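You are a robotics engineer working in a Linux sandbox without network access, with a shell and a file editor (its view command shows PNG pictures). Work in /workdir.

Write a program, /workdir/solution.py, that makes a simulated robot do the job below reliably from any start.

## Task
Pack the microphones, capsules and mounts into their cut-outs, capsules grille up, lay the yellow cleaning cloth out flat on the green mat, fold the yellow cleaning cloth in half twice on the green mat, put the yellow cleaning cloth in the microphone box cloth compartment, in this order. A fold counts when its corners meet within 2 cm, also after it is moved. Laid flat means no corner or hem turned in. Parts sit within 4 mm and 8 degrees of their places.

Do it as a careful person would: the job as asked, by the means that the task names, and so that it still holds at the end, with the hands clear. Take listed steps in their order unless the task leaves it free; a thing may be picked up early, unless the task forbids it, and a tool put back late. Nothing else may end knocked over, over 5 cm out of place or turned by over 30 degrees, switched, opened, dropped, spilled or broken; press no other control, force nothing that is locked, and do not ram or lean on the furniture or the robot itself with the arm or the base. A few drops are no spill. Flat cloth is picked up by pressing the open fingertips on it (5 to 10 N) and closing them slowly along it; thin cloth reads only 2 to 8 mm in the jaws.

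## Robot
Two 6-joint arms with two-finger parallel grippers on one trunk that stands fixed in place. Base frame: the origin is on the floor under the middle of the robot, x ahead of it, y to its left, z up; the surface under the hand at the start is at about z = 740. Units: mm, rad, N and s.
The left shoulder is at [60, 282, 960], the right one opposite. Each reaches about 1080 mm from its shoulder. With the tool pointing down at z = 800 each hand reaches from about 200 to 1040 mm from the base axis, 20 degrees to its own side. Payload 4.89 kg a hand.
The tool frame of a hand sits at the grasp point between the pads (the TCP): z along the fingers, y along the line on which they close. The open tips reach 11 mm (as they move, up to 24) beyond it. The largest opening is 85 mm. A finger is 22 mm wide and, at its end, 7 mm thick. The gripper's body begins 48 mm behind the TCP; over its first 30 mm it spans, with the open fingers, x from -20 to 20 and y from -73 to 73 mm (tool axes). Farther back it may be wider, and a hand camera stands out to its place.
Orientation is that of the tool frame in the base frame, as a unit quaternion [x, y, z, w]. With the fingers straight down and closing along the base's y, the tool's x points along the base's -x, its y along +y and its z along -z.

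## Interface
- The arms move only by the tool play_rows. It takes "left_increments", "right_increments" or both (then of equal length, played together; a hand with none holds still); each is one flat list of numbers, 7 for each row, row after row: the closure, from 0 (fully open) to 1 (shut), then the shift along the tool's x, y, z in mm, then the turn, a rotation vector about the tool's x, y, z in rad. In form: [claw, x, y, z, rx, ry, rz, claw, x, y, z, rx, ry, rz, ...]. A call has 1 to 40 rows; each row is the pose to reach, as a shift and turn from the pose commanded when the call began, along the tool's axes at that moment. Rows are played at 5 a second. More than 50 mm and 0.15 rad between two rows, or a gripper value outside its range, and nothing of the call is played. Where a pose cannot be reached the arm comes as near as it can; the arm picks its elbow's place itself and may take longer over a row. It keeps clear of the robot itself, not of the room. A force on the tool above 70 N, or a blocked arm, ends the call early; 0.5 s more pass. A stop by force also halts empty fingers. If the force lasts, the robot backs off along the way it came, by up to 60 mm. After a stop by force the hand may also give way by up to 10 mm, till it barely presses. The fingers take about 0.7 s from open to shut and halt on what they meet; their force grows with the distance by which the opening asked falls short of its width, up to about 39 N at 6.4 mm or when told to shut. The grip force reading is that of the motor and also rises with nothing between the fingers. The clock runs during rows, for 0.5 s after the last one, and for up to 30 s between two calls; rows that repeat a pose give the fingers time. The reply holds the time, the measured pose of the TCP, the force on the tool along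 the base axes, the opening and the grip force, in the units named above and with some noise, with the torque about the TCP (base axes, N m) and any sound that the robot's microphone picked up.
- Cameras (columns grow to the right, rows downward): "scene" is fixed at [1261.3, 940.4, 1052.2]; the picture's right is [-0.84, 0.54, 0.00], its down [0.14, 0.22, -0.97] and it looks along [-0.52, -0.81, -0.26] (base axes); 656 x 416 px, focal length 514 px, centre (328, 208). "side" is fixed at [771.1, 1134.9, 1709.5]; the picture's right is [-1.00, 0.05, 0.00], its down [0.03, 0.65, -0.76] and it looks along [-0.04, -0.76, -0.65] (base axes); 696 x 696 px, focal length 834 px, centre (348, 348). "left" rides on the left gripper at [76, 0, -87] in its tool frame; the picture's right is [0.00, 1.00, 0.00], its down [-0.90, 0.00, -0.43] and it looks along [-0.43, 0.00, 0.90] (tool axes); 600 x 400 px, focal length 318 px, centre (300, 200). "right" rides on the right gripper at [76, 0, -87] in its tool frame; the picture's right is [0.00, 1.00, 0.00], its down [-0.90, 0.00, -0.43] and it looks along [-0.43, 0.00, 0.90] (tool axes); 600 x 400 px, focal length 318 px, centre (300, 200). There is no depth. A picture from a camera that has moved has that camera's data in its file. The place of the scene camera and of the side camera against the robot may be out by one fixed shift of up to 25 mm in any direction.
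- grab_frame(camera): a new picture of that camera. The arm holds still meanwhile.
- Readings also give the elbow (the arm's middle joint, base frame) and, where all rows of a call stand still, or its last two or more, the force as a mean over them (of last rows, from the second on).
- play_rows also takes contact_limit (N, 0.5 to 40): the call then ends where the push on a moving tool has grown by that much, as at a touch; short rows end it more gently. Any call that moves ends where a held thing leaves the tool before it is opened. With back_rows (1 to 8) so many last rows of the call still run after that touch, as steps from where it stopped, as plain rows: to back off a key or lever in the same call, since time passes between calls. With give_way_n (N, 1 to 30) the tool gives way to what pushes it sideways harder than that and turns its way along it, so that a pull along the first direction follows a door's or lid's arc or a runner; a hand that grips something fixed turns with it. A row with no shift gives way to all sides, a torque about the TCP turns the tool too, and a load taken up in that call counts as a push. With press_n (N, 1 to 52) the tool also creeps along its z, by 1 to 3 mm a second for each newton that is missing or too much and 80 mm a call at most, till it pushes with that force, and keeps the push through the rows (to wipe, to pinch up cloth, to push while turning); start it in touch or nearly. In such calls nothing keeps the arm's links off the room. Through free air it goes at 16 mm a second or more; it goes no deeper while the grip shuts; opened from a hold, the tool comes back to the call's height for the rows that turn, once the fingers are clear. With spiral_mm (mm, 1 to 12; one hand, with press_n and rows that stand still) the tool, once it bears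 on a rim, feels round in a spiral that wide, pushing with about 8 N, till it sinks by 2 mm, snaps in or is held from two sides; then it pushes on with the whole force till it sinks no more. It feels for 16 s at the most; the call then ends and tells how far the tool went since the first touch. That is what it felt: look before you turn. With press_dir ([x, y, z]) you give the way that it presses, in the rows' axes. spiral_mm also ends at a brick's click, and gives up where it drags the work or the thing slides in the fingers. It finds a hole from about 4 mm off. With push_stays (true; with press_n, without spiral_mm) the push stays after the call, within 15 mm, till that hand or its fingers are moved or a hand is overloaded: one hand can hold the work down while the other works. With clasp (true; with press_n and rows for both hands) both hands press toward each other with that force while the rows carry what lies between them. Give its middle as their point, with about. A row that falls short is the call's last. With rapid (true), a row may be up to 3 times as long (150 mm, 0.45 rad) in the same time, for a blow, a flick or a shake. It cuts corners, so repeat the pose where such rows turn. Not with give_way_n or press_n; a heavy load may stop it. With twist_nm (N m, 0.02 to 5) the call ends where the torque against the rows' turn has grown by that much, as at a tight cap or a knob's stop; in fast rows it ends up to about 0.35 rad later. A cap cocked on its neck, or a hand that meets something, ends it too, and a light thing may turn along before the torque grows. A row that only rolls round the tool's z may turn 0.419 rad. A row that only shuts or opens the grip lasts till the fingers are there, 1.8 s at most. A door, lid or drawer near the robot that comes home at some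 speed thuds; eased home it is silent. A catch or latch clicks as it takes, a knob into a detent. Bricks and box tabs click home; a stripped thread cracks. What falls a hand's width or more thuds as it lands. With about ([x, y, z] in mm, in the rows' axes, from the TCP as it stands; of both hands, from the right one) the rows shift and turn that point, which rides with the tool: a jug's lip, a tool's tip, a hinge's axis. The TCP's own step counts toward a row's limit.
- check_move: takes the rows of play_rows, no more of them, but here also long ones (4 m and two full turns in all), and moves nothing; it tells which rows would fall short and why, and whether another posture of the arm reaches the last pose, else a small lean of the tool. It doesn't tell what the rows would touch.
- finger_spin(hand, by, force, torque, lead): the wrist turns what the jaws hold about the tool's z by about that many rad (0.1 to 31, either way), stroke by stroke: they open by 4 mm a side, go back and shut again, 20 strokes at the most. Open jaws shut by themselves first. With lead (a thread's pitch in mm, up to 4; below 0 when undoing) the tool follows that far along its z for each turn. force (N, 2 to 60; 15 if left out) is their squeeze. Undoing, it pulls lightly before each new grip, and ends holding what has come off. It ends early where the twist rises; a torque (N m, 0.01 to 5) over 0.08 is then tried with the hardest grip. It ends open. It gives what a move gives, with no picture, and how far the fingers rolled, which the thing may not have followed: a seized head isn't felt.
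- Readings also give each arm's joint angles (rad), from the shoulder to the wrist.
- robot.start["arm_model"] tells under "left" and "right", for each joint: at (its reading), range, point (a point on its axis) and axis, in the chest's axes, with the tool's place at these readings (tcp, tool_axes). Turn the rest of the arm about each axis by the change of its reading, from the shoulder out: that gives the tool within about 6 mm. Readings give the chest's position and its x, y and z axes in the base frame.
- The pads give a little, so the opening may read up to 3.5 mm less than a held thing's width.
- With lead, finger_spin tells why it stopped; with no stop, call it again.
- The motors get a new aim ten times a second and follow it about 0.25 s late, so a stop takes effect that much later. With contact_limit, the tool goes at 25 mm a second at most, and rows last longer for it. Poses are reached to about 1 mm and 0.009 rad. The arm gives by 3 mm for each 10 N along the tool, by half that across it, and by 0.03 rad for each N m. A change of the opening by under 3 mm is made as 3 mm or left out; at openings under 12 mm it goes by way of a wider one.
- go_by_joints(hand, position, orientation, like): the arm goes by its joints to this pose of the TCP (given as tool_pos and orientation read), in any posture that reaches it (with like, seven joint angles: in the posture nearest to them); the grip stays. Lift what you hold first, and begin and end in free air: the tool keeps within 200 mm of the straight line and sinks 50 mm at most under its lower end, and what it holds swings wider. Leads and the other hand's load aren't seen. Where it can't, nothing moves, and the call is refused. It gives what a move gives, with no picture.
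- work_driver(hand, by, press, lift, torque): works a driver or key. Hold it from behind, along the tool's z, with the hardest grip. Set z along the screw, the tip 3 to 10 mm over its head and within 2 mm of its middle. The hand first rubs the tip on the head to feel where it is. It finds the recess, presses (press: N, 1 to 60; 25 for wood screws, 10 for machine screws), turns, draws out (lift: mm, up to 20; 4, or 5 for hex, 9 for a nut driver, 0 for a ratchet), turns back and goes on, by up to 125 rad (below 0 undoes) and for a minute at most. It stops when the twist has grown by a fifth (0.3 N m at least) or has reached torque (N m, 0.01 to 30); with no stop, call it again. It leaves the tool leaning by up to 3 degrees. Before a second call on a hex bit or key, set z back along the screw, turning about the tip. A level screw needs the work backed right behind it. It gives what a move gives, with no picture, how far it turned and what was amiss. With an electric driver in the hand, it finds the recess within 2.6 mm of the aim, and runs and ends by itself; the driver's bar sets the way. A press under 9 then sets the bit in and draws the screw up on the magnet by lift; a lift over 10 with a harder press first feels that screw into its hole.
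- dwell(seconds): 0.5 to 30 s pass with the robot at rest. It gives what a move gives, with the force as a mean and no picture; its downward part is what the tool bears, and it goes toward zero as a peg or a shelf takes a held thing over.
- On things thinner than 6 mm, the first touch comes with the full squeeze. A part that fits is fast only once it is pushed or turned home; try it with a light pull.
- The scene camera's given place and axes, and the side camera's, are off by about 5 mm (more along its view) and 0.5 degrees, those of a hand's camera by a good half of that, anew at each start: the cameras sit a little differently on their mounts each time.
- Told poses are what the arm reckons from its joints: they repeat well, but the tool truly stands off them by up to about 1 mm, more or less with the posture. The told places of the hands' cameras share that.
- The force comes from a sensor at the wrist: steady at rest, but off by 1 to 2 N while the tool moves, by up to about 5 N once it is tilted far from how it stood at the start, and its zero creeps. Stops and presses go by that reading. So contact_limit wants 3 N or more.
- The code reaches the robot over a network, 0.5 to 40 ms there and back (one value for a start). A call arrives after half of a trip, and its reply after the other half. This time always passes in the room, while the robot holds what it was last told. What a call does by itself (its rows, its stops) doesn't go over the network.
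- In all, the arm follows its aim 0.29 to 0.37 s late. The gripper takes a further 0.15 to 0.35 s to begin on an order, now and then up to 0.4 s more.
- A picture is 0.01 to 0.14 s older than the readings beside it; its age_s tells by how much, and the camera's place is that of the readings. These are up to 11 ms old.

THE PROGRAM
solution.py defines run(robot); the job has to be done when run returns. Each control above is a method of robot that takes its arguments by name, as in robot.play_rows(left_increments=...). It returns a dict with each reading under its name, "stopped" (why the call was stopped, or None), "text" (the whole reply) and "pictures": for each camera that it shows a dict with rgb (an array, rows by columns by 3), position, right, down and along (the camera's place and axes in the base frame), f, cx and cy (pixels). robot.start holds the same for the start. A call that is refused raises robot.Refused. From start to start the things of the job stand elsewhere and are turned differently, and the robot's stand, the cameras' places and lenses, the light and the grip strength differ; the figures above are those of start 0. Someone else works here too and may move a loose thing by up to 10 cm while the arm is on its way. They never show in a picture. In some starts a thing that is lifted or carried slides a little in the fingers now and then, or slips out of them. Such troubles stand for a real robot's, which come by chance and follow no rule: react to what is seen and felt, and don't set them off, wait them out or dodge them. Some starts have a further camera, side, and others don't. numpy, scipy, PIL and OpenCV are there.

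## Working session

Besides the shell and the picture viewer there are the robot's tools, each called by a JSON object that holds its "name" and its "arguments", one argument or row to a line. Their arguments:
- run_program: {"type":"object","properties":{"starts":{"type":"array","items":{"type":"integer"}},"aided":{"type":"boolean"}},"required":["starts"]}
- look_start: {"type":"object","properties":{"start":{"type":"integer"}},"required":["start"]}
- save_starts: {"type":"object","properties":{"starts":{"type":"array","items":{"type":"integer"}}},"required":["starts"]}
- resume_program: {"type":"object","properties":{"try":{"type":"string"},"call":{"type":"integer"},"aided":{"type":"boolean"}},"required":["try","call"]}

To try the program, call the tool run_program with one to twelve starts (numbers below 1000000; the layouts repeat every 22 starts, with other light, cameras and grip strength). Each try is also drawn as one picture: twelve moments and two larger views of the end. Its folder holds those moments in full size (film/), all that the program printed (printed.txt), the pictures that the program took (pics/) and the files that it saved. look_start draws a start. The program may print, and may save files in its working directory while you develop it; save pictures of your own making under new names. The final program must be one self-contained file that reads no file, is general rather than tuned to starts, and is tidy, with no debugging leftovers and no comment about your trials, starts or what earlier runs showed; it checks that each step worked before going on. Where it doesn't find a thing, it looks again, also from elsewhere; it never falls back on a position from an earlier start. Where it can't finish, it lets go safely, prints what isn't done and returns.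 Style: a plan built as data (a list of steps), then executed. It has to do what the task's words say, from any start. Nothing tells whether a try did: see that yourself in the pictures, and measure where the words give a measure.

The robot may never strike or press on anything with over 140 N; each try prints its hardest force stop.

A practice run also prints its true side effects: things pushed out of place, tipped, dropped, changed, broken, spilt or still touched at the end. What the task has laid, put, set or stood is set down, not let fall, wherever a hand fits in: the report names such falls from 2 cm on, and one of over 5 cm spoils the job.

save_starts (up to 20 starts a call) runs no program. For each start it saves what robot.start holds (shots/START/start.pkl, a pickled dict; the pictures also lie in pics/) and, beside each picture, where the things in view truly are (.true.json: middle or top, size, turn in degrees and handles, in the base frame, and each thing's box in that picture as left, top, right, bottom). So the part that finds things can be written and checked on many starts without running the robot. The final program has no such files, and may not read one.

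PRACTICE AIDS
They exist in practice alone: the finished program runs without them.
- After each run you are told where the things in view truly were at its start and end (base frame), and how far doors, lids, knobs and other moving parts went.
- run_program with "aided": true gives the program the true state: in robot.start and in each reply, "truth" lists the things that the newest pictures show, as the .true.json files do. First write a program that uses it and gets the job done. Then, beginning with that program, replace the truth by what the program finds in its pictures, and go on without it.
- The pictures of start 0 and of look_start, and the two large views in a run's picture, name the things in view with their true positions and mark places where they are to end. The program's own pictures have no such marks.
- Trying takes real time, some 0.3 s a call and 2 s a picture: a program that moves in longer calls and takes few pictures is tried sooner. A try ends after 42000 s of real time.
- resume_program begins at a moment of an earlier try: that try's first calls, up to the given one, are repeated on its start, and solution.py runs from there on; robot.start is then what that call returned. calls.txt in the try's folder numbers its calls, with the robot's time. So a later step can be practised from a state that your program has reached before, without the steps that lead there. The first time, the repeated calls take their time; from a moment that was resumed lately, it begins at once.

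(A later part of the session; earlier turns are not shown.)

```bash
cd /workdir && cat fin/e_scene.py fin/f_pack.py fin/j_plan.py fin/dev.py
```

```text
# ---------------------------------------------------------------- looking

HOVER = 78.0                      # the open fingertips over the table, for a close look into the box


def must(stopped):
    if stopped:
        raise Halt(stopped)


class Scene:
    """Takes the hands' cameras round, and keeps where the box, the mat and the cloth were last seen."""

    def __init__(self, robot):
        self.rig = Rig(robot)
        self.arms = self.rig.arms
        self.errors = {}
        self.packed = set()
        self.box = self.mat = self.edge = self.cloth = self.last_outline = None

    def on_mat(self, x, y, z=0.0):
        return placed(self.mat, [x, y, z])

    def rest_pose(self, hand):
        base = self.arms[hand].base
        return at(base + [340.0, -0.1 * base[1], 0.0], TABLE + 300), tool_down(0.0), FULL_OPEN

    def make_room(self):
        """Moves the hands apart, the way that leaves the most room between the arms."""
        shifts = [{hand: [(arm.tip + sign * 70 * heading(angle) + 30 * UP, arm.axes, arm.opening)]
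                   for sign, (hand, arm) in zip((1, -1), self.arms.items())} for angle in np.arange(12) * np.pi / 6]
        for shift in sorted(shifts, key=self.rig.gap, reverse=True)[:3]:
            if not self.rig.move(**shift):
                return

    def travel(self, hand, tip, axes, opening):
        """Through free air to this pose, while the other hand goes to rest; tells whether it got there."""
        def move(names):
            ways = {}
            for name in names:
                arm, goal = self.arms[name], (tip, axes, opening) if name == hand else self.rest_pose(name)
                if name == hand or np.linalg.norm(goal[0] - arm.tip) > 10:
                    ways[name] = [(at(arm.tip, max(min(goal[0][2], TABLE + 110), arm.tip[2])),), goal]
            return ways and self.rig.move(hold=2, **ways)

        for least in (50, 150):
            if self.rig.gap({}) < least:
                self.make_room()
            for order in ([HANDS], [[other_than(hand)], [hand]], [[hand], [other_than(hand)]]):
                if not any(map(move, order)):
                    self.arms[hand].sync(self.rig.reply)
                    return True
        return False

    def go(self, hand, tip, axes, opening=FULL_OPEN):
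        if not self.travel(hand, tip, axes, opening):
            raise Halt(f"the {hand} hand is held up on its way")

    def picture(self, hand):
        picture = dict(self.rig.picture(hand), opening=self.arms[hand].opening)
        return remounted(picture, self.errors.get(hand, np.zeros(6)))

    def look(self, hand, target, height, yaw=None):
        """A picture from so high over the table, with the target in the middle of the free view."""
        arm = self.arms[hand]
        bearing = arm.bearing(at(target, 0))
        views = []
        for lean, lower in itertools.product(np.arange(-0.3, 0.61, 0.03), (0, 40, 80, 120, 200)):
            axes = turn(np.cross(heading(bearing), UP) * lean) @ tool_down(bearing if yaw is None else yaw, -0.1)
            ray = axes @ unit([-0.215, 0.0, 1.0])
            tip = at(target, TABLE) + ray * max(height - lower, 200) / ray[2] - axes @ CAMERA
            views.append((abs(lean) + lower / 250 + 9 * (not arm.reaches(tip, axes, 8.0)), tip, axes))
        _, tip, axes = min(views, key=lambda view: view[0])
        self.go(hand, tip, axes)
        return self.picture(hand)

    def scan(self):
        """Pictures of the table from high up near the robot, one after the other."""
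        for hand, yaw, lean in [("left", -0.4, 0.15), ("right", 0.3, 0.15), ("left", 0.4, 0.15),
                                ("right", -0.4, 0.15), ("left", -1.2, -0.2), ("left", 1.2, -0.2)]:
            self.go(hand, at(self.arms[hand].base * [1, 0.55, 1] + [440.0, 0, 0], TABLE + 430), tool_down(yaw, lean))
            yield self.picture(hand)

    def nearer_hand(self, point):
        return min(HANDS, key=lambda hand: np.linalg.norm(point[:2] - self.arms[hand].base[:2]) - 120 * (hand == "left"))

    def locate_box(self):
        for picture in self.scan():
            rough = find_box(picture, [650, 0], 600)
            if rough is None:
                continue
            near = self.look(self.nearer_hand(rough), rough, 400)
            rough = find_box(near, rough, 150)
            if rough is not None:
                box, share, _ = fit_outline([near], box_outline(self.packed), rough, (8, 4, 2))
                log("box", box, share)
                if share > 0.5:
                    self.box = box
                    return self.calibrate(self.nearer_hand(box))
        raise Halt("the box is not to be seen")

    def calibrate(self, hand):
        """Finds, once, how the hand's camera truly sits, from views of the box with the hand turned and shifted."""
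        if hand in self.errors:
            return
        arm, spot = self.arms[hand], placed(self.box, [0, -70, HOVER])
        ahead = heading(arm.bearing(spot))
        while arm.posture(spot, tool_down(0.0))[0] > arm.LONGEST - 25:
            spot = spot - 10 * ahead
        aside, pictures = 80 * np.cross(UP, ahead), []
        for shift, yaw in [(0, -1.7), (aside + 60 * UP, 0), (0, 0), (60 * UP - aside, 0), (0, 1.7)]:
            self.go(hand, spot + shift, tool_down(angle_of(ahead) + yaw))
            pictures.append(self.picture(hand))
        box, share, error = fit_outline(pictures, box_outline(self.packed), self.box, (14, 7, 3, 2), True)
        log("calib", hand, box[:2], np.degrees(box[2]).round(2), round(share, 2), error[:3], np.degrees(error[3:]).round(2).tolist())
        if share < 0.62:
            raise Halt("the views of the box do not agree")
        self.box, self.errors[hand] = box, error

    def track_box(self, picture):
        """Updates the box's pose; False if the picture does not show it where it was."""
        box, share, _ = fit_outline([picture], box_outline(self.packed), self.box, (5, 3, 2))
        log("track", (box - self.box)[:2], np.degrees(box[2] - self.box[2]).round(2), round(share, 2))
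        if share > 0.4:
            self.box = box
        return share > 0.4

    def inspect(self, attempt=0):
        """A picture of the whole box; each further attempt looks from elsewhere."""
        for _ in range(3):
            hand = min(self.errors, key=lambda name: np.linalg.norm(self.arms[name].base[:2] - self.box[:2]))
            bearing = self.arms[hand].bearing(at(self.box, 0))
            yaw = bearing + wrap(self.box[2] - bearing, np.pi) + (0.0, 1.2, -1.2)[attempt % 3]
            picture = self.look(hand, self.box, 340 + 60 * (attempt % 2), yaw)
            if self.track_box(picture):
                return picture
            self.locate_box()
        raise Halt("the box is not where it seemed to be")

    def locate_mat(self):
        if "left" not in self.errors:
            self.inspect()
            self.calibrate("left")
        for picture in self.scan():
            chart = Chart(picture, np.array([650.0, 0, 0]), 700.0, 0.0, 5.0)
            for green in blobs(chart.shows("green"), 400)[:1]:
                around = chart.points[green].mean(0)
                mat, share = find_mat(self.look("left", around, 560), around)
                log("mat", mat, share)
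                if share > 0.45:
                    self.mat = mat
                    return
        raise Halt("the mat is not to be seen")

    def locate_edge(self):
        for y, quarter in ((-50, 1), (60, 1), (-100, -1), (0, 2)):
            self.edge = find_front_edge(self.look("left", self.on_mat(-60, y), 360, self.mat[2] + quarter * np.pi / 2), self.mat)
            log("edge", self.edge)
            if self.edge is not None:
                return
        raise Halt("the table's edge is not to be seen")

    def see_cloth(self, height=540.0, level=1.0, swing=0.0):
        """The outline of the whole cloth, whose edge lies at this level, seen from so high above."""
        around = self.on_mat(0, 100) if self.cloth is None else self.cloth
        elsewhere = itertools.cycle([self.on_mat(0, 300), self.on_mat(200, 0), self.on_mat(-100, -200), at(self.box, TABLE)])
        for attempt in range(9):
            yaw = self.mat[2] + swing + (0.0, 0.7, -0.5)[attempt % 3]
            picture = self.look("left", around - height / 22 * heading(yaw), min(height + 35 * attempt, 680), yaw)
            outline, whole = yellow_area(picture, around, height=level)
            if outline is None:
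                around, height = next(elsewhere), max(height, 540.0)
                continue
            self.cloth = (outline.min(0) + outline.max(0)) / 2
            if whole and np.linalg.norm(self.cloth - around) < 120:
                self.last_outline = outline
                return outline
            around = self.cloth
        raise Halt("the cloth is not to be seen")


# ---------------------------------------------------------------- packing

GRIP_HEIGHT = {"microphone": 8.0, "capsule": 13.0, "mount": 15.5}     # fingertips over the part's underside
GRIP_WIDTH = {"microphone": 20.0, "capsule": 21.0, "mount": 12.0}
CARRY = 46.0                      # a carried part's underside over the table
PROBES = [(0, 0), (1, 0), (-1, 0), (0, 1), (0, -1), (1, 1), (-1, -1), (1, -1), (-1, 1), (2, 0), (-2, 0), (0, 2), (0, -2)]


class Packer:
    """Moves the parts into their cut-outs, and the box over the table."""

    def __init__(self, scene):
        self.scene, self.rig, self.arms = scene, scene.rig, scene.arms
        self.home = None

    def cut_out(self, kind, index):
        x, y, yaw = CUT_OUTS[kind][index]
        return np.r_[placed(self.scene.box, [x, y, 0])[:2], self.scene.box[2] + yaw]

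    def finger_room(self, part, yaw, others):
        """The gap that is left beside the fingers when they touch the part."""
        box, width = self.scene.box, GRIP_WIDTH[part.kind] / 2 + 7.0
        corners = placed(np.r_[part.pose[:2], yaw], [(x, y, 0) for x in (-11, 0, 11) for y in (-width, width)])
        gaps = [clearance(corners, other.pose, np.divide(SIZES[other.kind][:2], 2)).min() for other in others]
        if part.level + GRIP_HEIGHT[part.kind] < RIM + 2:
            x, y, _ = within(box, corners).T
            walls = abs(clearance(corners, box, np.add(INNER_HALF, 3))) - 3
            gaps += [walls.min(), np.where(abs(x) < INNER_HALF[0], abs(y - DIVIDER) - 3, np.inf).min()]
        return min(gaps, default=np.inf)

    def plan_grasp(self, part, goal, others):
        """Hand, tool yaw at the part, tool yaw at the goal, and lean. A microphone keeps the way that its head points."""
        if part.kind == "capsule":
            pairs = [(yaw, yaw + more) for yaw in np.radians(np.arange(0, 360, 15)) for more in (0.0, 0.5, -0.5, 1.0, -1.0)]
        else:
            pairs = [(part.pose[2] + first, goal[2] + second) for first in (0, np.pi) for second in (0, np.pi)]
        tips, choices = (at(part.pose, TABLE + 16), at(goal, TABLE + 16)), []
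        for (hand, arm), yaws in itertools.product(self.arms.items(), pairs):
            for lean in sorted(np.arange(-0.5, 0.51, 0.05), key=abs):
                if all(arm.reaches(tip + UP * rise, tool_down(yaw, lean), 6.0) for tip, yaw in zip(tips, yaws) for rise in (0, 60)):
                    rolls = [arm.posture(tip, tool_down(yaw, lean))[1] for tip, yaw in zip(tips, yaws)]
                    cost = (6 * abs(lean) + 0.5 * abs(rolls[1] - rolls[0]) + 0.1 * np.abs(rolls).sum()
                            + 0.8 * (hand not in self.scene.errors) + 0.1 * (hand == "right")
                            + 0.5 * max(0.0, 8.0 - self.finger_room(part, yaws[0], others))
                            + 5.0 * (part.kind == "microphone" and np.cos(yaws[1] - yaws[0]) < 0))
                    choices.append((cost, hand, *yaws, lean))
                    break
        if not choices:
            raise Halt(f"the {part.kind} is out of reach")
        return min(choices)[1:]

    def seated(self, picture, kind, index):
        """Whether the picture shows the part's top just where it is when the part sits in this cut-out."""
        goal = self.cut_out(kind, index)
        pose, share, _ = fit_outline([picture], top_outline(kind, FLOOR), goal, (4, 3, 2))
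        marks = {"microphone": [(x, 0) for x in range(-40, 41, 10)], "mount": [(0, 0), (2, 0), (-2, 0)],
                 "capsule": [9.6 * heading(angle)[:2] for angle in np.arange(12) * np.pi / 6]}[kind]
        top = project(picture, placed(pose, [[(*mark, FLOOR + SIZES[kind][2]) for mark in marks]]))
        foam = project(picture, placed(self.scene.box, [[(x, -103.5, FOAM) for x in range(-100, 101, 10)]]))
        red = picture["rgb"][..., 0].astype(np.float32)
        glow = np.median(sample(red, top)) / np.median(sample(red, foam)[in_sight(picture, foam)])
        log("seated?", kind, index, (pose - goal)[:2], round(share, 2), round(glow, 2))
        ends_blurred = kind == "microphone" and picture["position"][2] > TABLE + 260
        return np.linalg.norm((pose - goal)[:2]) < 2.5 and (share > 0.55 or ends_blurred) and glow > 1.3

    def pack(self, kind, index):
        for attempt in range(8):
            if (kind, index) in self.scene.packed:
                return
            parts = find_parts(self.scene.inspect(attempt), self.scene.box)
            goal = self.cut_out(kind, index)
            taken = [self.cut_out(kind, other) for name, other in self.scene.packed if name == kind]
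            loose = [part for part in parts if part.kind == kind
                     and all(np.linalg.norm(part.pose[:2] - pose[:2]) > 8 for pose in taken)]
            if loose:
                part = min(loose, key=lambda part: np.linalg.norm(part.pose[:2] - goal[:2]))
                if self.transfer(part, index, [other for other in parts if other is not part]):
                    self.scene.packed.add((kind, index))
                    return
        raise Halt(f"the {kind} did not go into its cut-out")

    def check(self):
        """Looks whether all parts still sit in their cut-outs; those that don't count as unpacked again."""
        doubtful = set(self.scene.packed)
        for attempt in range(4):
            picture = self.scene.inspect(attempt)
            doubtful = {place for place in doubtful if not self.seated(picture, *place)}
            if not doubtful:
                return
        self.scene.packed -= doubtful
        raise Halt("a part has left its cut-out")

    def transfer(self, part, index, others):
        """One try at bringing the part into its cut-out; tells whether it sits there."""
        kind, scene, rig = part.kind, self.scene, self.rig
        for _ in range(3):
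            hand, yaw, last_yaw, lean = self.plan_grasp(part, self.cut_out(kind, index), others)
            scene.calibrate(hand)
            scene.go(hand, at(part.pose, TABLE + HOVER + part.level - FLOOR), tool_down(yaw, lean))
            picture = scene.picture(hand)
            if not scene.track_box(picture):
                return False
< truncated 45 characters > self.cut_out(kind, index)[:2]) < 6 and self.seated(picture, kind, index):
                return True
            near = [seen for seen in find_parts(picture, scene.box)
                    if seen.kind == kind and np.linalg.norm(seen.pose[:2] - part.pose[:2]) < 15]
            if not near:
                return False
            part, twist = near[0], 0.0 if kind == "capsule" else wrap(near[0].pose[2] - part.pose[2], np.pi)
            if abs(twist) < 0.15:
                break
        arm, yaw, last_yaw = self.arms[hand], yaw + twist, last_yaw - scene.box[2]
        opening = GRIP_WIDTH[kind] + np.clip(2 * self.finger_room(part, yaw, others) - 4, 6, 16)
        tip, axes = at(part.pose, TABLE + part.level + GRIP_HEIGHT[kind] + 11 * abs(np.sin(lean))), tool_down(yaw, lean)
        log("grasp", kind, hand, np.degrees([yaw, twist, lean]), opening, within(scene.box, tip))
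        if not self.grasp(hand, tip, axes, opening, GRIP_WIDTH[kind]):
            return False
        ahead, grip = heading(yaw) @ (arm.tip - at(part.pose, 0)), arm.tip[2] - TABLE - part.level
        over = at(self.cut_out(kind, index), TABLE + CARRY + grip)
        stopped = rig.move(step=22, hold=2, **{hand: [(at(arm.tip, over[2]),), (over, tool_down(last_yaw + scene.box[2], lean))]})
        if rig.read(hand, "opening") < GRIP_WIDTH[kind] - 5:
            log("lost it")
            self.let_go(hand, 30.0)
            return False
        if not stopped and scene.track_box(scene.picture(hand)):
            last_yaw += scene.box[2]
            goal = at(self.cut_out(kind, index), TABLE + FLOOR + grip) + ahead * heading(last_yaw)
            if self.insert(hand, goal, tool_down(last_yaw, lean), max(0.0, FOAM - FLOOR + 0.5 - GRIP_HEIGHT[kind])):
                self.let_go(hand, GRIP_WIDTH[kind] + 9)
                scene.go(hand, at(goal, TABLE + HOVER), arm.axes)
                picture = scene.picture(hand)
                return scene.track_box(picture) and self.seated(picture, kind, index)
        log("put back")
        if not rig.move(step=22, **{hand: [(at(arm.tip, over[2]),), (at(tip, over[2]), axes)]}):
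            rig.move(step=3, options={"contact_limit": 4}, **{hand: [(tip,)]})
        self.let_go(hand, opening)
        return False

    def grasp(self, hand, tip, axes, opening, width):
        """Comes down from above and shuts the fingers; True if they then hold a thing of this width."""
        rig, arm = self.rig, self.arms[hand]
        must(rig.move(step=8, hold=1, **{hand: [(tip + UP * 29, axes, opening)]}))
        arm.sync(rig.reply)
        if not rig.move(hold=1, options={"contact_limit": 5}, **{hand: [(tip, axes)]}):
            rig.move(**{hand: [(None, None, 0.0)]})
            arm.sync(rig.reply)
            if abs(rig.read(hand, "opening") - width) < 4:
                return True
        self.let_go(hand, opening)
        return False

    def insert(self, hand, tip, axes, shy):
        """Lowers the held part into its cut-out, feeling round for it; tells whether it went in."""
        arm, depth = self.arms[hand], FOAM - FLOOR
        self.rig.move(step=10, hold=2, options={"contact_limit": 5}, **{hand: [(tip + UP * (depth + 4), axes)]})
        arm.sync(self.rig.reply)
        for x, y in PROBES:
            goal = tip + 0.9 * (x * unit(at(axes[:, 0], 0)) + y * axes[:, 1])
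            if x or y:
                self.rig.move(hold=1, **{hand: [(arm.tip + UP * 2.5,), (at(goal, arm.tip[2] + 2.5), axes)]})
            self.rig.move(step=1.2, options={"contact_limit": 3.5}, **{hand: [(at(goal, arm.tip[2] - 0.5), axes), (goal + UP * shy,)]})
            log("probe", x, y, np.array(self.rig.read(hand, "tool_pos")) + TIP * axes[:, 2] - tip, self.rig.read(hand, "ft_torque"))
            if arm.tip[2] - tip[2] < depth - 3.5:
                return True
        return False

    def let_go(self, hand, opening):
        arm = self.arms[hand]
        self.rig.move(**{hand: [(None, None, opening)]})
        self.rig.move(step=15, **{hand: [(at(arm.tip, max(arm.tip[2], TABLE + 55)),)]})

    # ------------------------------------------------------------ moving the box

    def parking(self):
        """The nearest pose for the box, over bare table, that leaves the mat free and the compartment within reach."""
        scene, bare = self.scene, False
        for y in (-500, -230):
            chart, seen = bare_table(scene.look("right", scene.on_mat(100, y), 520, scene.mat[2] + np.pi / 2), scene.mat, scene.box)
            bare = bare | seen
        solid = ndimage.binary_opening(~bare, np.ones((2, 1))) | ndimage.binary_opening(~bare, np.ones((1, 2)))
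        room = np.float32(chart.scale * ndimage.distance_transform_edt(~ndimage.binary_propagation(solid, mask=~bare)))
        rim = np.array(rectangle((0, 0), BOX_HALF, 0, 25, (0, 0), "red"))[:, :3] * [1, 1, 0]
        shifts = np.array([scene.on_mat(x, y) - scene.on_mat(0, 0) for x in range(-300, 451, 15) for y in range(-330, 100, 8)])

        def swept(points, twist, share=1.0):
            return placed(scene.box + [0, 0, twist], points) + share * shifts[:, None]

        def crowding(rims, margin):
            return 20 * np.maximum(margin - sample(room, chart.cell(rims)), 0).sum(1)

        choices = []
        for twist in np.radians(np.arange(-90, 91, 5)):
            turning = [placed(scene.box + [0, 0, share * twist], rim) for share in (0.25, 0.5, 0.75, 1.0)]
            cost = (np.linalg.norm(shifts, axis=1) + 200 * abs(twist) + crowding(turning, 7).sum()
                    + sum(crowding(swept(rim, twist, share), margin) for share, margin in ((0.33, 9), (0.67, 14), (1.0, 14))))
            x, y, _ = np.moveaxis(within(scene.mat, swept(rim, twist)), 2, 0)
            cost += 10 * np.maximum(np.minimum(y + 238, 250 - x), 0).max(1)
            middle = swept([[0, COMPARTMENT, 0]], twist)[:, 0, :2]
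            cost += 3 * sum(np.maximum(np.linalg.norm(middle - self.arms[hand].base[:2], axis=1) - reach, 0)
                            for hand, reach in zip(HANDS, (740, 820)))
            choices.append((cost.min(), *shifts[cost.argmin(), :2], twist))
        log("parking", within(scene.mat, at(scene.box + min(choices)[1:], 0))[:2], np.array(min(choices)) * [1, 1, 1, 57.3])
        return scene.box + min(choices)[1:]

    def slide_box(self, goal, tolerance, turn_first):
        """Slides the box by its divider to this pose; it is turned on the spot, before or after that."""
        scene = self.scene

        def pose(box):
            return placed(box, [0, DIVIDER, FOAM + 2.5 + 11 * abs(np.sin(lean))]), tool_down(box[2] + side, lean)

        for attempt in range(6):
            scene.inspect(attempt)
            goal = np.r_[goal[:2], scene.box[2] + wrap(goal[2] - scene.box[2])]
            log("box miss", np.linalg.norm((goal - scene.box)[:2]), np.degrees(goal[2] - scene.box[2]))
            if np.linalg.norm((goal - scene.box)[:2]) + 150 * abs(goal[2] - scene.box[2]) < tolerance:
                return
            between = np.r_[scene.box[:2], goal[2]] if turn_first else np.r_[goal[:2], scene.box[2]]
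            path, choices = np.r_[np.linspace(scene.box, between, 4), np.linspace(between, goal, 4)[1:]], []
            for (hand, arm), side, lean in itertools.product(self.arms.items(), (0, np.pi), np.arange(-0.5, 0.51, 0.05)):
                poses = [pose(box) for box in path]
                rolls = np.array([arm.posture(*each)[1] for each in poses])
                if np.ptp(rolls) < 2.5 and all(arm.reaches(tip + UP * rise, axes, 6) for tip, axes in poses for rise in (0, 55)):
                    choices.append((6 * abs(lean) + 0.1 * abs(rolls).max() + 0.8 * (hand not in scene.errors), hand, side, lean))
            if not choices:
                break
            _, hand, side, lean = min(choices)
            tip, axes = pose(scene.box)
            scene.go(hand, at(tip, TABLE + HOVER), axes)
            if hand in scene.errors and not scene.track_box(scene.picture(hand)):
                continue
            if self.grasp(hand, *pose(scene.box), 24.0, 4.5):
                self.rig.move(step=12, hold=1, **{hand: [pose(box) for box in path[1:]]})
                scene.box = goal
                self.let_go(hand, 24.0)
        raise Halt("the box does not come to its place")

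    def park_box(self):
        self.scene.inspect()
        if self.home is None:
            self.home = self.scene.box
        self.slide_box(self.parking(), 15.0, True)

    def return_box(self):
        if self.home is not None:
            self.slide_box(self.home, 8.0, False)


# ---------------------------------------------------------------- the plan

MOST_FAILURES = 14
Step = namedtuple("Step", "name action back_to", defaults=[None])       # after a failure, work goes on at `back_to` or here


def make_plan(scene, packer, flattener, folder):
    packing = [Step(f"pack {kind} {number}", partial(packer.pack, kind, index))
               for kind in ("microphone", "capsule", "mount") for number, index in ((1, 1), (2, 0))]
    flatten = "lay the cloth out flat"
    return [
        Step("find the box", scene.locate_box),
        *packing,
        Step("check the packed parts", packer.check, packing[0].name),
        Step("find the mat", scene.locate_mat),
        Step("slide the box off the mat", packer.park_box),
        Step("find the table's edge", scene.locate_edge),
        Step(flatten, flattener.flatten),
        Step("fold the cloth in half", folder.fold_once, flatten),
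        Step("fold it in half again", folder.fold_again, flatten),
        Step("put it in its compartment", folder.stow, flatten),
    ]


def execute(plan, failures, recover):
    """Does the steps in their order, going back where one fails; returns those that are left undone."""
    names, index = [step.name for step in plan], 0
    for _ in range(MOST_FAILURES):
        try:
            while index < len(plan):
                log("STEP", plan[index].name)
                plan[index].action()
                index += 1
            break
        except failures as reason:
            print(f"{names[index]}: {reason}")
            log("FAILED", names[index], reason)
            index = names.index(plan[index].back_to or names[index])
            recover()
    return names[index:]


def run(robot):
    scene = Scene(robot)
    packer, flattener, folder = Packer(scene), Flattener(scene), Folder(scene)

    def let_go():
        if scene.edge is None:
            for hand in HANDS:
                packer.let_go(hand, max(scene.arms[hand].opening, 36.0))
        else:
            folder.set_down()

    tidying = [Step("slide the box back", packer.return_box),
               Step("clear the hands", lambda: scene.go("left", *scene.rest_pose("left")))]
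    undone = [name for plan in (make_plan(scene, packer, flattener, folder), tidying)
              for name in execute(plan, (Halt, robot.Refused), let_go)]
    print("Not done: " + "; ".join(undone) if undone else "All steps are done.")


import pickle, time, traceback
np.set_printoptions(precision=1, suppress=True, linewidth=200, legacy='1.25')
_LOG = open("log.txt", "w")
def log(*a):
    print(*a, file=_LOG, flush=True)
class DevRobot:
    def __init__(s, robot):
        s.r = robot; s.start = dict(robot.start); s.start.setdefault('arm_model', {'left': {'point': [[60, 420, 0]]}, 'right': {'point': [[60, -420, 0]]}}); s.Refused = robot.Refused; s.n = 0; s.truth = robot.start.get("truth"); s.t = 0; s.last = robot.start; s.calls = 0
    def __getattr__(s, name):
        f = getattr(s.r, name)
        def g(**kw):
            r = f(**kw); s.calls += 1
            if r.get("truth"): s.truth = r["truth"]
            if "time" in r:
                rows = max([len(v) // 7 for k, v in kw.items() if k.endswith("_increments")] or [0])
                if r["time"] - s.t < rows / 5 and not r["stopped"]: log("EARLY", r["text"].replace("\n", " | ")[:1500])
                s.t = r["time"]; s.last = r
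                hs = [h for h in HANDS if h + "_increments" in kw]
                log(f"  #{s.calls} t={s.t} n={max([len(kw[h+'_increments'])//7 for h in hs] or [0])}", *[f"{h[0]} {r[h+'_tool_pos']} F{r[h+'_force']} o{r[h+'_opening']} g{r[h+'_grip_force']}" for h in hs], *([r["stopped"][:150]] if r["stopped"] else []), *[f"{k}: {v}" for k, v in r.items() if "sound" in k or "short" in k or "heard" in k])
            if name == "grab_frame":
                s.n += 1
                p = r["pictures"][kw["camera"]]
                d = {k: v for k, v in p.items() if k != "rgb"}
                d.update(png=cv2.imencode(".png", p["rgb"])[1], truth=r.get("truth"), reading={k: v for k, v in s.last.items() if k not in ("pictures", "text", "truth")}, call=s.calls)
                pickle.dump(d, open(f"p{s.n:03d}_{kw['camera']}.pkl", "wb"))
                c = s.thing("yellow cleaning cloth")
                log(f"  #{s.calls} pic p{s.n:03d} {kw['camera']}", *([np.array(c[0]["own_corners"]).astype(int).tolist(), c[0]["lies_open"], c[0]["top_z"]] if c and r.get("truth") else []))
            return r
        return g
    def thing(s, name):
        return [x for x in (s.truth or []) if x["name"] == name]
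WALL = [1e9]
def truth(scene):
    T=scene.rig.robot.thing('yellow cleaning cloth')
    return (within(scene.mat,np.array(T[0]['own_corners'],float)),T[0]['lies_open'],T[0]['top_z']-740) if T else (np.zeros((4,3)),0,0)
def stage(scene,name,outline=None):
    c,o,z=truth(scene)
    d=dict(name=name,pic=scene.rig.robot.n,t=scene.rig.robot.t,true=c.round().tolist(),open=o,top=z,spread=float(np.linalg.norm(c[:,None,:2]-c[:,:2],axis=2).max().round()),spread3=float(np.linalg.norm(c[:,None]-c,axis=2).max().round()))
    if outline is not None:
        q=quadrangle(outline,scene.mat); d.update(area=round(area_of(outline)/292**2,3),quad=[within(scene.mat,k.point)[:2].round().tolist() for k in q],gaps=[round(k.gap,1) for k in q])
    log('STAGE',d)
_see=Scene.see_cloth
def see(scene,height=540.,*a):
    if height>500 and scene.rig.robot.t>WALL[0]: raise KeyboardInterrupt
    o=_see(scene,height,*a); stage(scene,{540:'look',360:'fold1',300:'fold2'}[int(height)],o); return o
Scene.see_cloth=see
_cs=Folder.check_stowed
def cs(f):
    try: _cs(f)
    finally: stage(f.scene,'stowed')
Folder.check_stowed=cs
def peek(f,name,cam='scene'):
    f.rig.picture(cam); c,o,z=truth(f.scene); log('PEEK',name,f.rig.robot.n,c.round().tolist(),'sp',np.linalg.norm(c[:,None]-c,axis=2).max().round(),[within(f.scene.mat,a.tip).round().tolist() for a in f.arms.values()],[f.rig.read(h,'opening') for h in HANDS])
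_fo=Folder.follow
def fo(f,ways,step):
    if step==23.: peek(f,'gripped','left')
    r=_fo(f,ways,step)
    if step==23.: peek(f,'laid','left')
    return r
Folder.follow=fo
_run=run
def main(robot): _run(robot)
def run(robot):
    try: main(DevRobot(robot))
    except KeyboardInterrupt: print('out of time')
    except Exception as e: log(traceback.format_exc()); print('EXC',repr(e)[:100])
```

```bash
cd /workdir && cat u1.py u20.py u21.py u22.py u23.py y3.py; ls runs | tail -5; ls runs/041* | head -20; sed -n 95,112p fin/f_pack.py
```

```text
"""Loads the final-form code as a module F, with picture loader."""
import pickle,cv2,numpy as np,glob,types,sys
F=types.ModuleType('F'); src=''.join(open(f).read() for f in sorted(glob.glob('/workdir/fin/[a-j]_*.py')))
F.log=lambda *a: print(*a) if F.VERB else None; F.VERB=False
exec(compile(src,'fin','exec'),F.__dict__)
np.set_printoptions(precision=1,suppress=True,linewidth=200,legacy='1.25')
def load(f):
    d=pickle.load(open(f,'rb')); d['rgb']=cv2.imdecode(d['png'],cv2.IMREAD_COLOR)
    for k in('position','right','down','along'): d[k]=np.array(d[k],float)
    h='left' if 'left' in f.split('/')[-1] else 'right'; d['hand']=h
    d['opening']=d['reading'].get(h+'_opening',85)
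    return d
from u1 import *
import re
for d in sorted(glob.glob('runs/041_start*')):
    L=open(d+'/log.txt').read().split('\n'); out=[]
    for i,l in enumerate(L):
        if l.startswith('AT'):
            t=eval(l[3:l.rindex('}')+1]); w=l[l.rindex('}')+1:]
            pic=next(re.search(r'pic p(\d+)',x)[1] for x in L[i:] if ' pic p' in x)
            out.append(f"p{int(pic)} {t['name'].split()[-1][:3]} {np.array(w.strip(' []').split(),float).round().astype(int).tolist()} t{t.get('tilt')}")
    print(d[-4:],' | '.join(out))
"""u21.py RUN cols half scale s:p,p ... top views round box (or round the tool for close-ups)"""
from u1 import *
from mont import mont
ims=[];labs=[]; half=float(sys.argv[3]); sc=float(sys.argv[4])
for a in sys.argv[5:]:
  s,ks=a.split(':')
  for k in map(int,ks.split(',')):
    p=load(glob.glob(f'runs/{sys.argv[1]}_start{s}/p{k:03d}_*.pkl')[0])
    b=[t for t in p['truth'] if t['name']=='microphone box'][0]; box=np.r_[b['centre'][:2],np.radians(b['yaw'])]
    if half<150: box=np.r_[p['reading'][p['hand']+'_tool_pos'][:2],box[2]]
    ch=F.Chart(p,box,half,22,sc); ims.append(np.clip(ch.rgb*1.3,0,255).astype(np.uint8)); labs.append(f'{s}:{k}')
mont(ims,'v/a.jpg',int(sys.argv[2]),len(ims[0]),labs)
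"""evaluates find_parts on drop pictures; draws results"""
from u1 import *
from mont import mont
import re
from multiprocessing import Pool
KIND={'pencil microphone':'microphone','microphone capsule':'capsule'}
def prep(f):
    p=load(f); m=re.search(r'calib '+p['hand']+r' \[.*?\] \S+ \S+ \[(.*?)\] \[(.*?)\]',open(f.rsplit('/',1)[0]+'/log.txt').read())
    if m: p=F.remounted(p,np.r_[np.array(m[1].split(),float),np.radians(np.array(m[2].split(','),float))])
    b=[t for t in p['truth'] if t['name']=='microphone box'][0]; box=np.r_[b['centre'][:2],np.radians(b['yaw'])]
    box=max((F.fit_outline([p],F.box_outline(set()),box+[0,0,a],(6,3,2)) for a in(0,np.pi)),key=lambda r:r[1])[0]
    return p,box
def one(f):
    p,box=prep(f); parts=F.find_parts(p,box); close=bool(p['position'][2]<1000); out=[]; used=set(); n=0
    for t in p['truth']:
        k=KIND.get(t['name'],'mount' if 'mount' in t['name'] else None)
        if not k: continue
        c=np.array(t['centre'],float); tilt=t.get('tilt',0); up=k=='microphone' or tilt<35
        near=np.linalg.norm(c[:2]-p['reading'][p['hand']+'_tool_pos'][:2])<15
        if close and not near: 
            used|={i for i,q in enumerate(parts) if np.linalg.norm(q.pose[:2]-c[:2])<25}; continue
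        n+=1
        m=[(np.linalg.norm(q.pose[:2]-c[:2]),i) for i,q in enumerate(parts) if q.kind==k]
        d,i=min(m,default=(99,0)); w=F.within(box,c).round().astype(int).tolist()
        if d>20: out.append(f'MISS {k[:3]} {w} t{tilt}')
        else:
            used.add(i); st=getattr(parts[i],'stands',True)
            if st!=up or d>5: out.append(f'{"OK" if st==up else "WRONG"} {k[:3]} {w} t{tilt} d{d:.0f}')
    out+=[f'FALSE {q.kind[:3]} {F.within(box,F.at(q.pose,0))[:2].round().tolist()} {getattr(q,"stands","")}' for i,q in enumerate(parts) if i not in used]
    return f[14:18]+':'+str(int(f[20:23]))+'c'*close,n,out
if __name__=='__main__':
    fs=[f for f in sorted(glob.glob(f'runs/{sys.argv[1]}_start*/p*.pkl')) if int(f.split('/p')[-1][:3])>=8]
    import collections; C=collections.Counter(); seen=set()
    with Pool(2) as P:
        for name,n,out in P.imap(one,fs):
            C['n']+=n
            for o in out: C[o.split()[0]]+=1
            new=[o for o in out if (name[:4],name[-1]=='c',re.sub(r'(\d)\d\b',r'\1',o)[:24]) not in seen]; seen|={(name[:4],name[-1]=='c',re.sub(r'(\d)\d\b',r'\1',o)[:24]) for o in out}
            if new: print(name,'; '.join(new))
    print(C)
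from u22 import *
ims=[];labs=[]
for a in sys.argv[2:]:
  s,ks=a.split(':')
  for k in map(int,ks.split(',')):
    p,box=prep(glob.glob(f'runs/{sys.argv[1]}_start{s}/p{k:03d}_*.pkl')[0])
    ch=F.Chart(p,box,180.,F.FLOOR+16,1.); local=F.within(box,ch.points); inner=ch.seen&(abs(local[...,:2])<F.INNER_HALF).all(2)
    light=ch.rgb[...,0]/np.median(ch.rgb[...,:2][inner]); r,g,b=np.moveaxis(cv2.blur(ch.hue,(2,2)),2,0)
    metal=(light>1.3)&(abs(r-b-.035)<.09)
    floor=np.median(ch.rgb[inner&(local[...,1]>-30)],0); foam=np.median(ch.rgb[inner&(local[...,1]<-50)],0)
    black=(light<.9)&(abs(b-r)<.07)
    im=np.clip(ch.rgb*1.3,0,255).astype(np.uint8); m=np.zeros_like(im); m[...,2]=90*inner; m[metal]=255; m[black]=(200,0,0); m[black&(ch.rgb.sum(2)<.7*foam.sum())]=(0,200,0)
    ims.append(np.hstack([im[:,50:-50],m[:,50:-50]])); labs.append(f'{s}:{k}'); print(s,k,floor,foam)
rows=[np.hstack(ims[i:i+3]) for i in range(0,len(ims),3)]
cv2.imwrite('v/a.jpg',np.vstack(rows)[...,::-1])
def collide(sc,rng,N):
    rig=sc.rig; out=[]; mat=np.array([845.,rng.choice([279.,350.]),np.radians(-45)]); sc.mat=mat
    sc.go('left',*sc.rest_pose('left'))
    tries=0
    while len(out)<N and tries<4000:
        tries+=1; z=rng.choice([5,60,200,330]); x=rng.uniform(-260,120); y=rng.uniform(-190,-100); w=rng.uniform(100,280); a=rng.normal(0,.5)+np.pi/2
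        o=rng.choice([0.,32.,60.])
        P={'right':sc.on_mat(x,y,z),'left':sc.on_mat(x+w*np.cos(a),y+w*np.sin(a),z)}
        ways={}; both=np.r_[rng.normal(0,60,2),0]+heading(mat[2])*-40
        for h,arm in sc.arms.items():
            yaw=arm.bearing(P[h])+rng.uniform(-2.2,2.2); lean=rng.normal(0,.15); tilt=rng.choice([0,0,.5])*rng.normal()
            ax=tilted(tool_down(yaw,lean),heading(yaw+np.pi/2),tilt)
            e=P[h]+both+unit(P[other_than(h)]-P[h])*rng.uniform(0,50)
            ways[h]=[(P[h],ax,o),(e,turn(UP*rng.normal(0,.2))@ax,o)]
        first=rig.rows({h:w[:1] for h,w in ways.items()},45.)
        if not all(sc.arms[h].reaches(*r[-1][:2]) for h,r in first.items()) or rig.gap({h:r[-1:] for h,r in first.items()})<25 or rig.gap(first)<25: continue
        keep=np.linspace(0,len(first['left'])-1,9).round().astype(int)[1:]
        rows={h:[first[h][i] for i in keep] for h in HANDS}
        for h,arm in sc.arms.items():
            s,e=(arm.spelled(*p[:2]) for p in ways[h])
            for u in np.linspace(0,1,31)[1:]:
                m=s+u*(e-s); rows[h].append((m[:3],arm.stretched(m[:3],turn(m[3:6])@tool_down(m[6])),o))
        if not all(sc.arms[h].reaches(*r[:2]) for h in HANDS for r in rows[h]) or rig.gap(rows)>-5: continue
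        inc={}
        for h,arm in sc.arms.items():
            flat=[]
            for tip,axes,op in rows[h]:
                flat.append(1-op/85); flat.extend(arm.axes.T@(tip-arm.tip-TIP*(axes[:,2]-arm.axes[:,2]))); flat.extend(Rotation.from_matrix(arm.axes.T@axes).as_rotvec())
            inc[h+'_increments']=[float(v) for v in flat]
        try: r=rig.robot.r.check_move(**inc); t=r['text']
        except Exception as e: t='EXC '+repr(e)
        out.append((rows,t))
    pickle.dump(out,open('collide.pkl','wb'))
def main(robot):
    sc=Scene(robot); pk=Packer(sc); rig=sc.rig; rng=np.random.default_rng(int(robot.start['left_tool_pos'][0]*10))
    collide(sc,rng,40)
    sc.locate_box()
    kinds=['microphone','capsule','mount','capsule','mount','microphone']
    for n,kind in enumerate(kinds):
      try:
        parts=find_parts(sc.inspect(n%2),sc.box)
        own=[p for p in parts if p.kind==kind and p.level==FLOOR and within(sc.box,at(p.pose,0))[1]>-30]
        if not own: continue
        part=own[0]; others=[p for p in parts if p is not part]; goal=pk.cut_out(kind,n//3)
        hand,yaw,last,lean=pk.plan_grasp(part,goal,others); arm=sc.arms[hand]
        sc.go(hand,at(part.pose,TABLE+HOVER),tool_down(yaw,lean))
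        tip=at(part.pose,TABLE+FLOOR+GRIP_HEIGHT[kind]+11*abs(np.sin(lean)))
        if not pk.grasp(hand,tip,tool_down(yaw,lean),GRIP_WIDTH[kind]+12,GRIP_WIDTH[kind]): continue
        z=TABLE+CARRY+GRIP_HEIGHT[kind]; u=rng.uniform(.1,1); over=at(goal,z); top=at(tip,z); spot=top+u*(over-top); d=unit(over-top)
        ax=tool_down(yaw+u*(last-yaw),lean+rng.choice([0,1])*rng.normal(0,.25))
        rig.move(step=22,**{hand:[(top,),(spot-d*20,ax),(spot,None,34.),(spot+d*22,),(spot+d*22+UP*20,)]})
        rig.move(hold=4,**{hand:[(at(arm.tip,TABLE+HOVER),)]})
        log('DROPPED',kind); sc.inspect(0)
        T=[t for t in robot.truth if ('pencil' if kind=='microphone' else kind) in t['name']]
        t=min(T,key=lambda t:np.linalg.norm(np.array(t['centre'][:2])-spot[:2])); c=np.array(t['centre'],float)
        log('AT',t,within(sc.box,c))
        yaw=arm.bearing(c); sc.go(hand,at(c,TABLE+HOVER),tool_down(yaw)); sc.picture(hand)
      except Halt as e: log('HALT',e)
041_start2231
041_start2233
041_start2235
041_start2238
041_start2239
runs/041_start2223:
calls.txt
collide.pkl
film
film.png
log.txt
p001_left.pkl
p002_left.pkl
p003_left.pkl
p004_left.pkl
p005_left.pkl
p006_left.pkl
p007_left.pkl
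p008_left.pkl
p009_left.pkl
p010_left.pkl
p011_left.pkl
p012_left.pkl
p013_left.pkl
p014_left.pkl
    def transfer(self, part, index, others):
        """One try at bringing the part into its cut-out; tells whether it sits there."""
        kind, scene, rig = part.kind, self.scene, self.rig
        for _ in range(3):
            hand, yaw, last_yaw, lean = self.plan_grasp(part, self.cut_out(kind, index), others)
            scene.calibrate(hand)
            scene.go(hand, at(part.pose, TABLE + HOVER + part.level - FLOOR), tool_down(yaw, lean))
            picture = scene.picture(hand)
            if not scene.track_box(picture):
                return False
            if np.linalg.norm(part.pose[:2] - self.cut_out(kind, index)[:2]) < 6 and self.seated(picture, kind, index):
                return True
            near = [seen for seen in find_parts(picture, scene.box)
                    if seen.kind == kind and np.linalg.norm(seen.pose[:2] - part.pose[:2]) < 15]
            if not near:
                return False
            part, twist = near[0], 0.0 if kind == "capsule" else wrap(near[0].pose[2] - part.pose[2], np.pi)
            if abs(twist) < 0.15:
```

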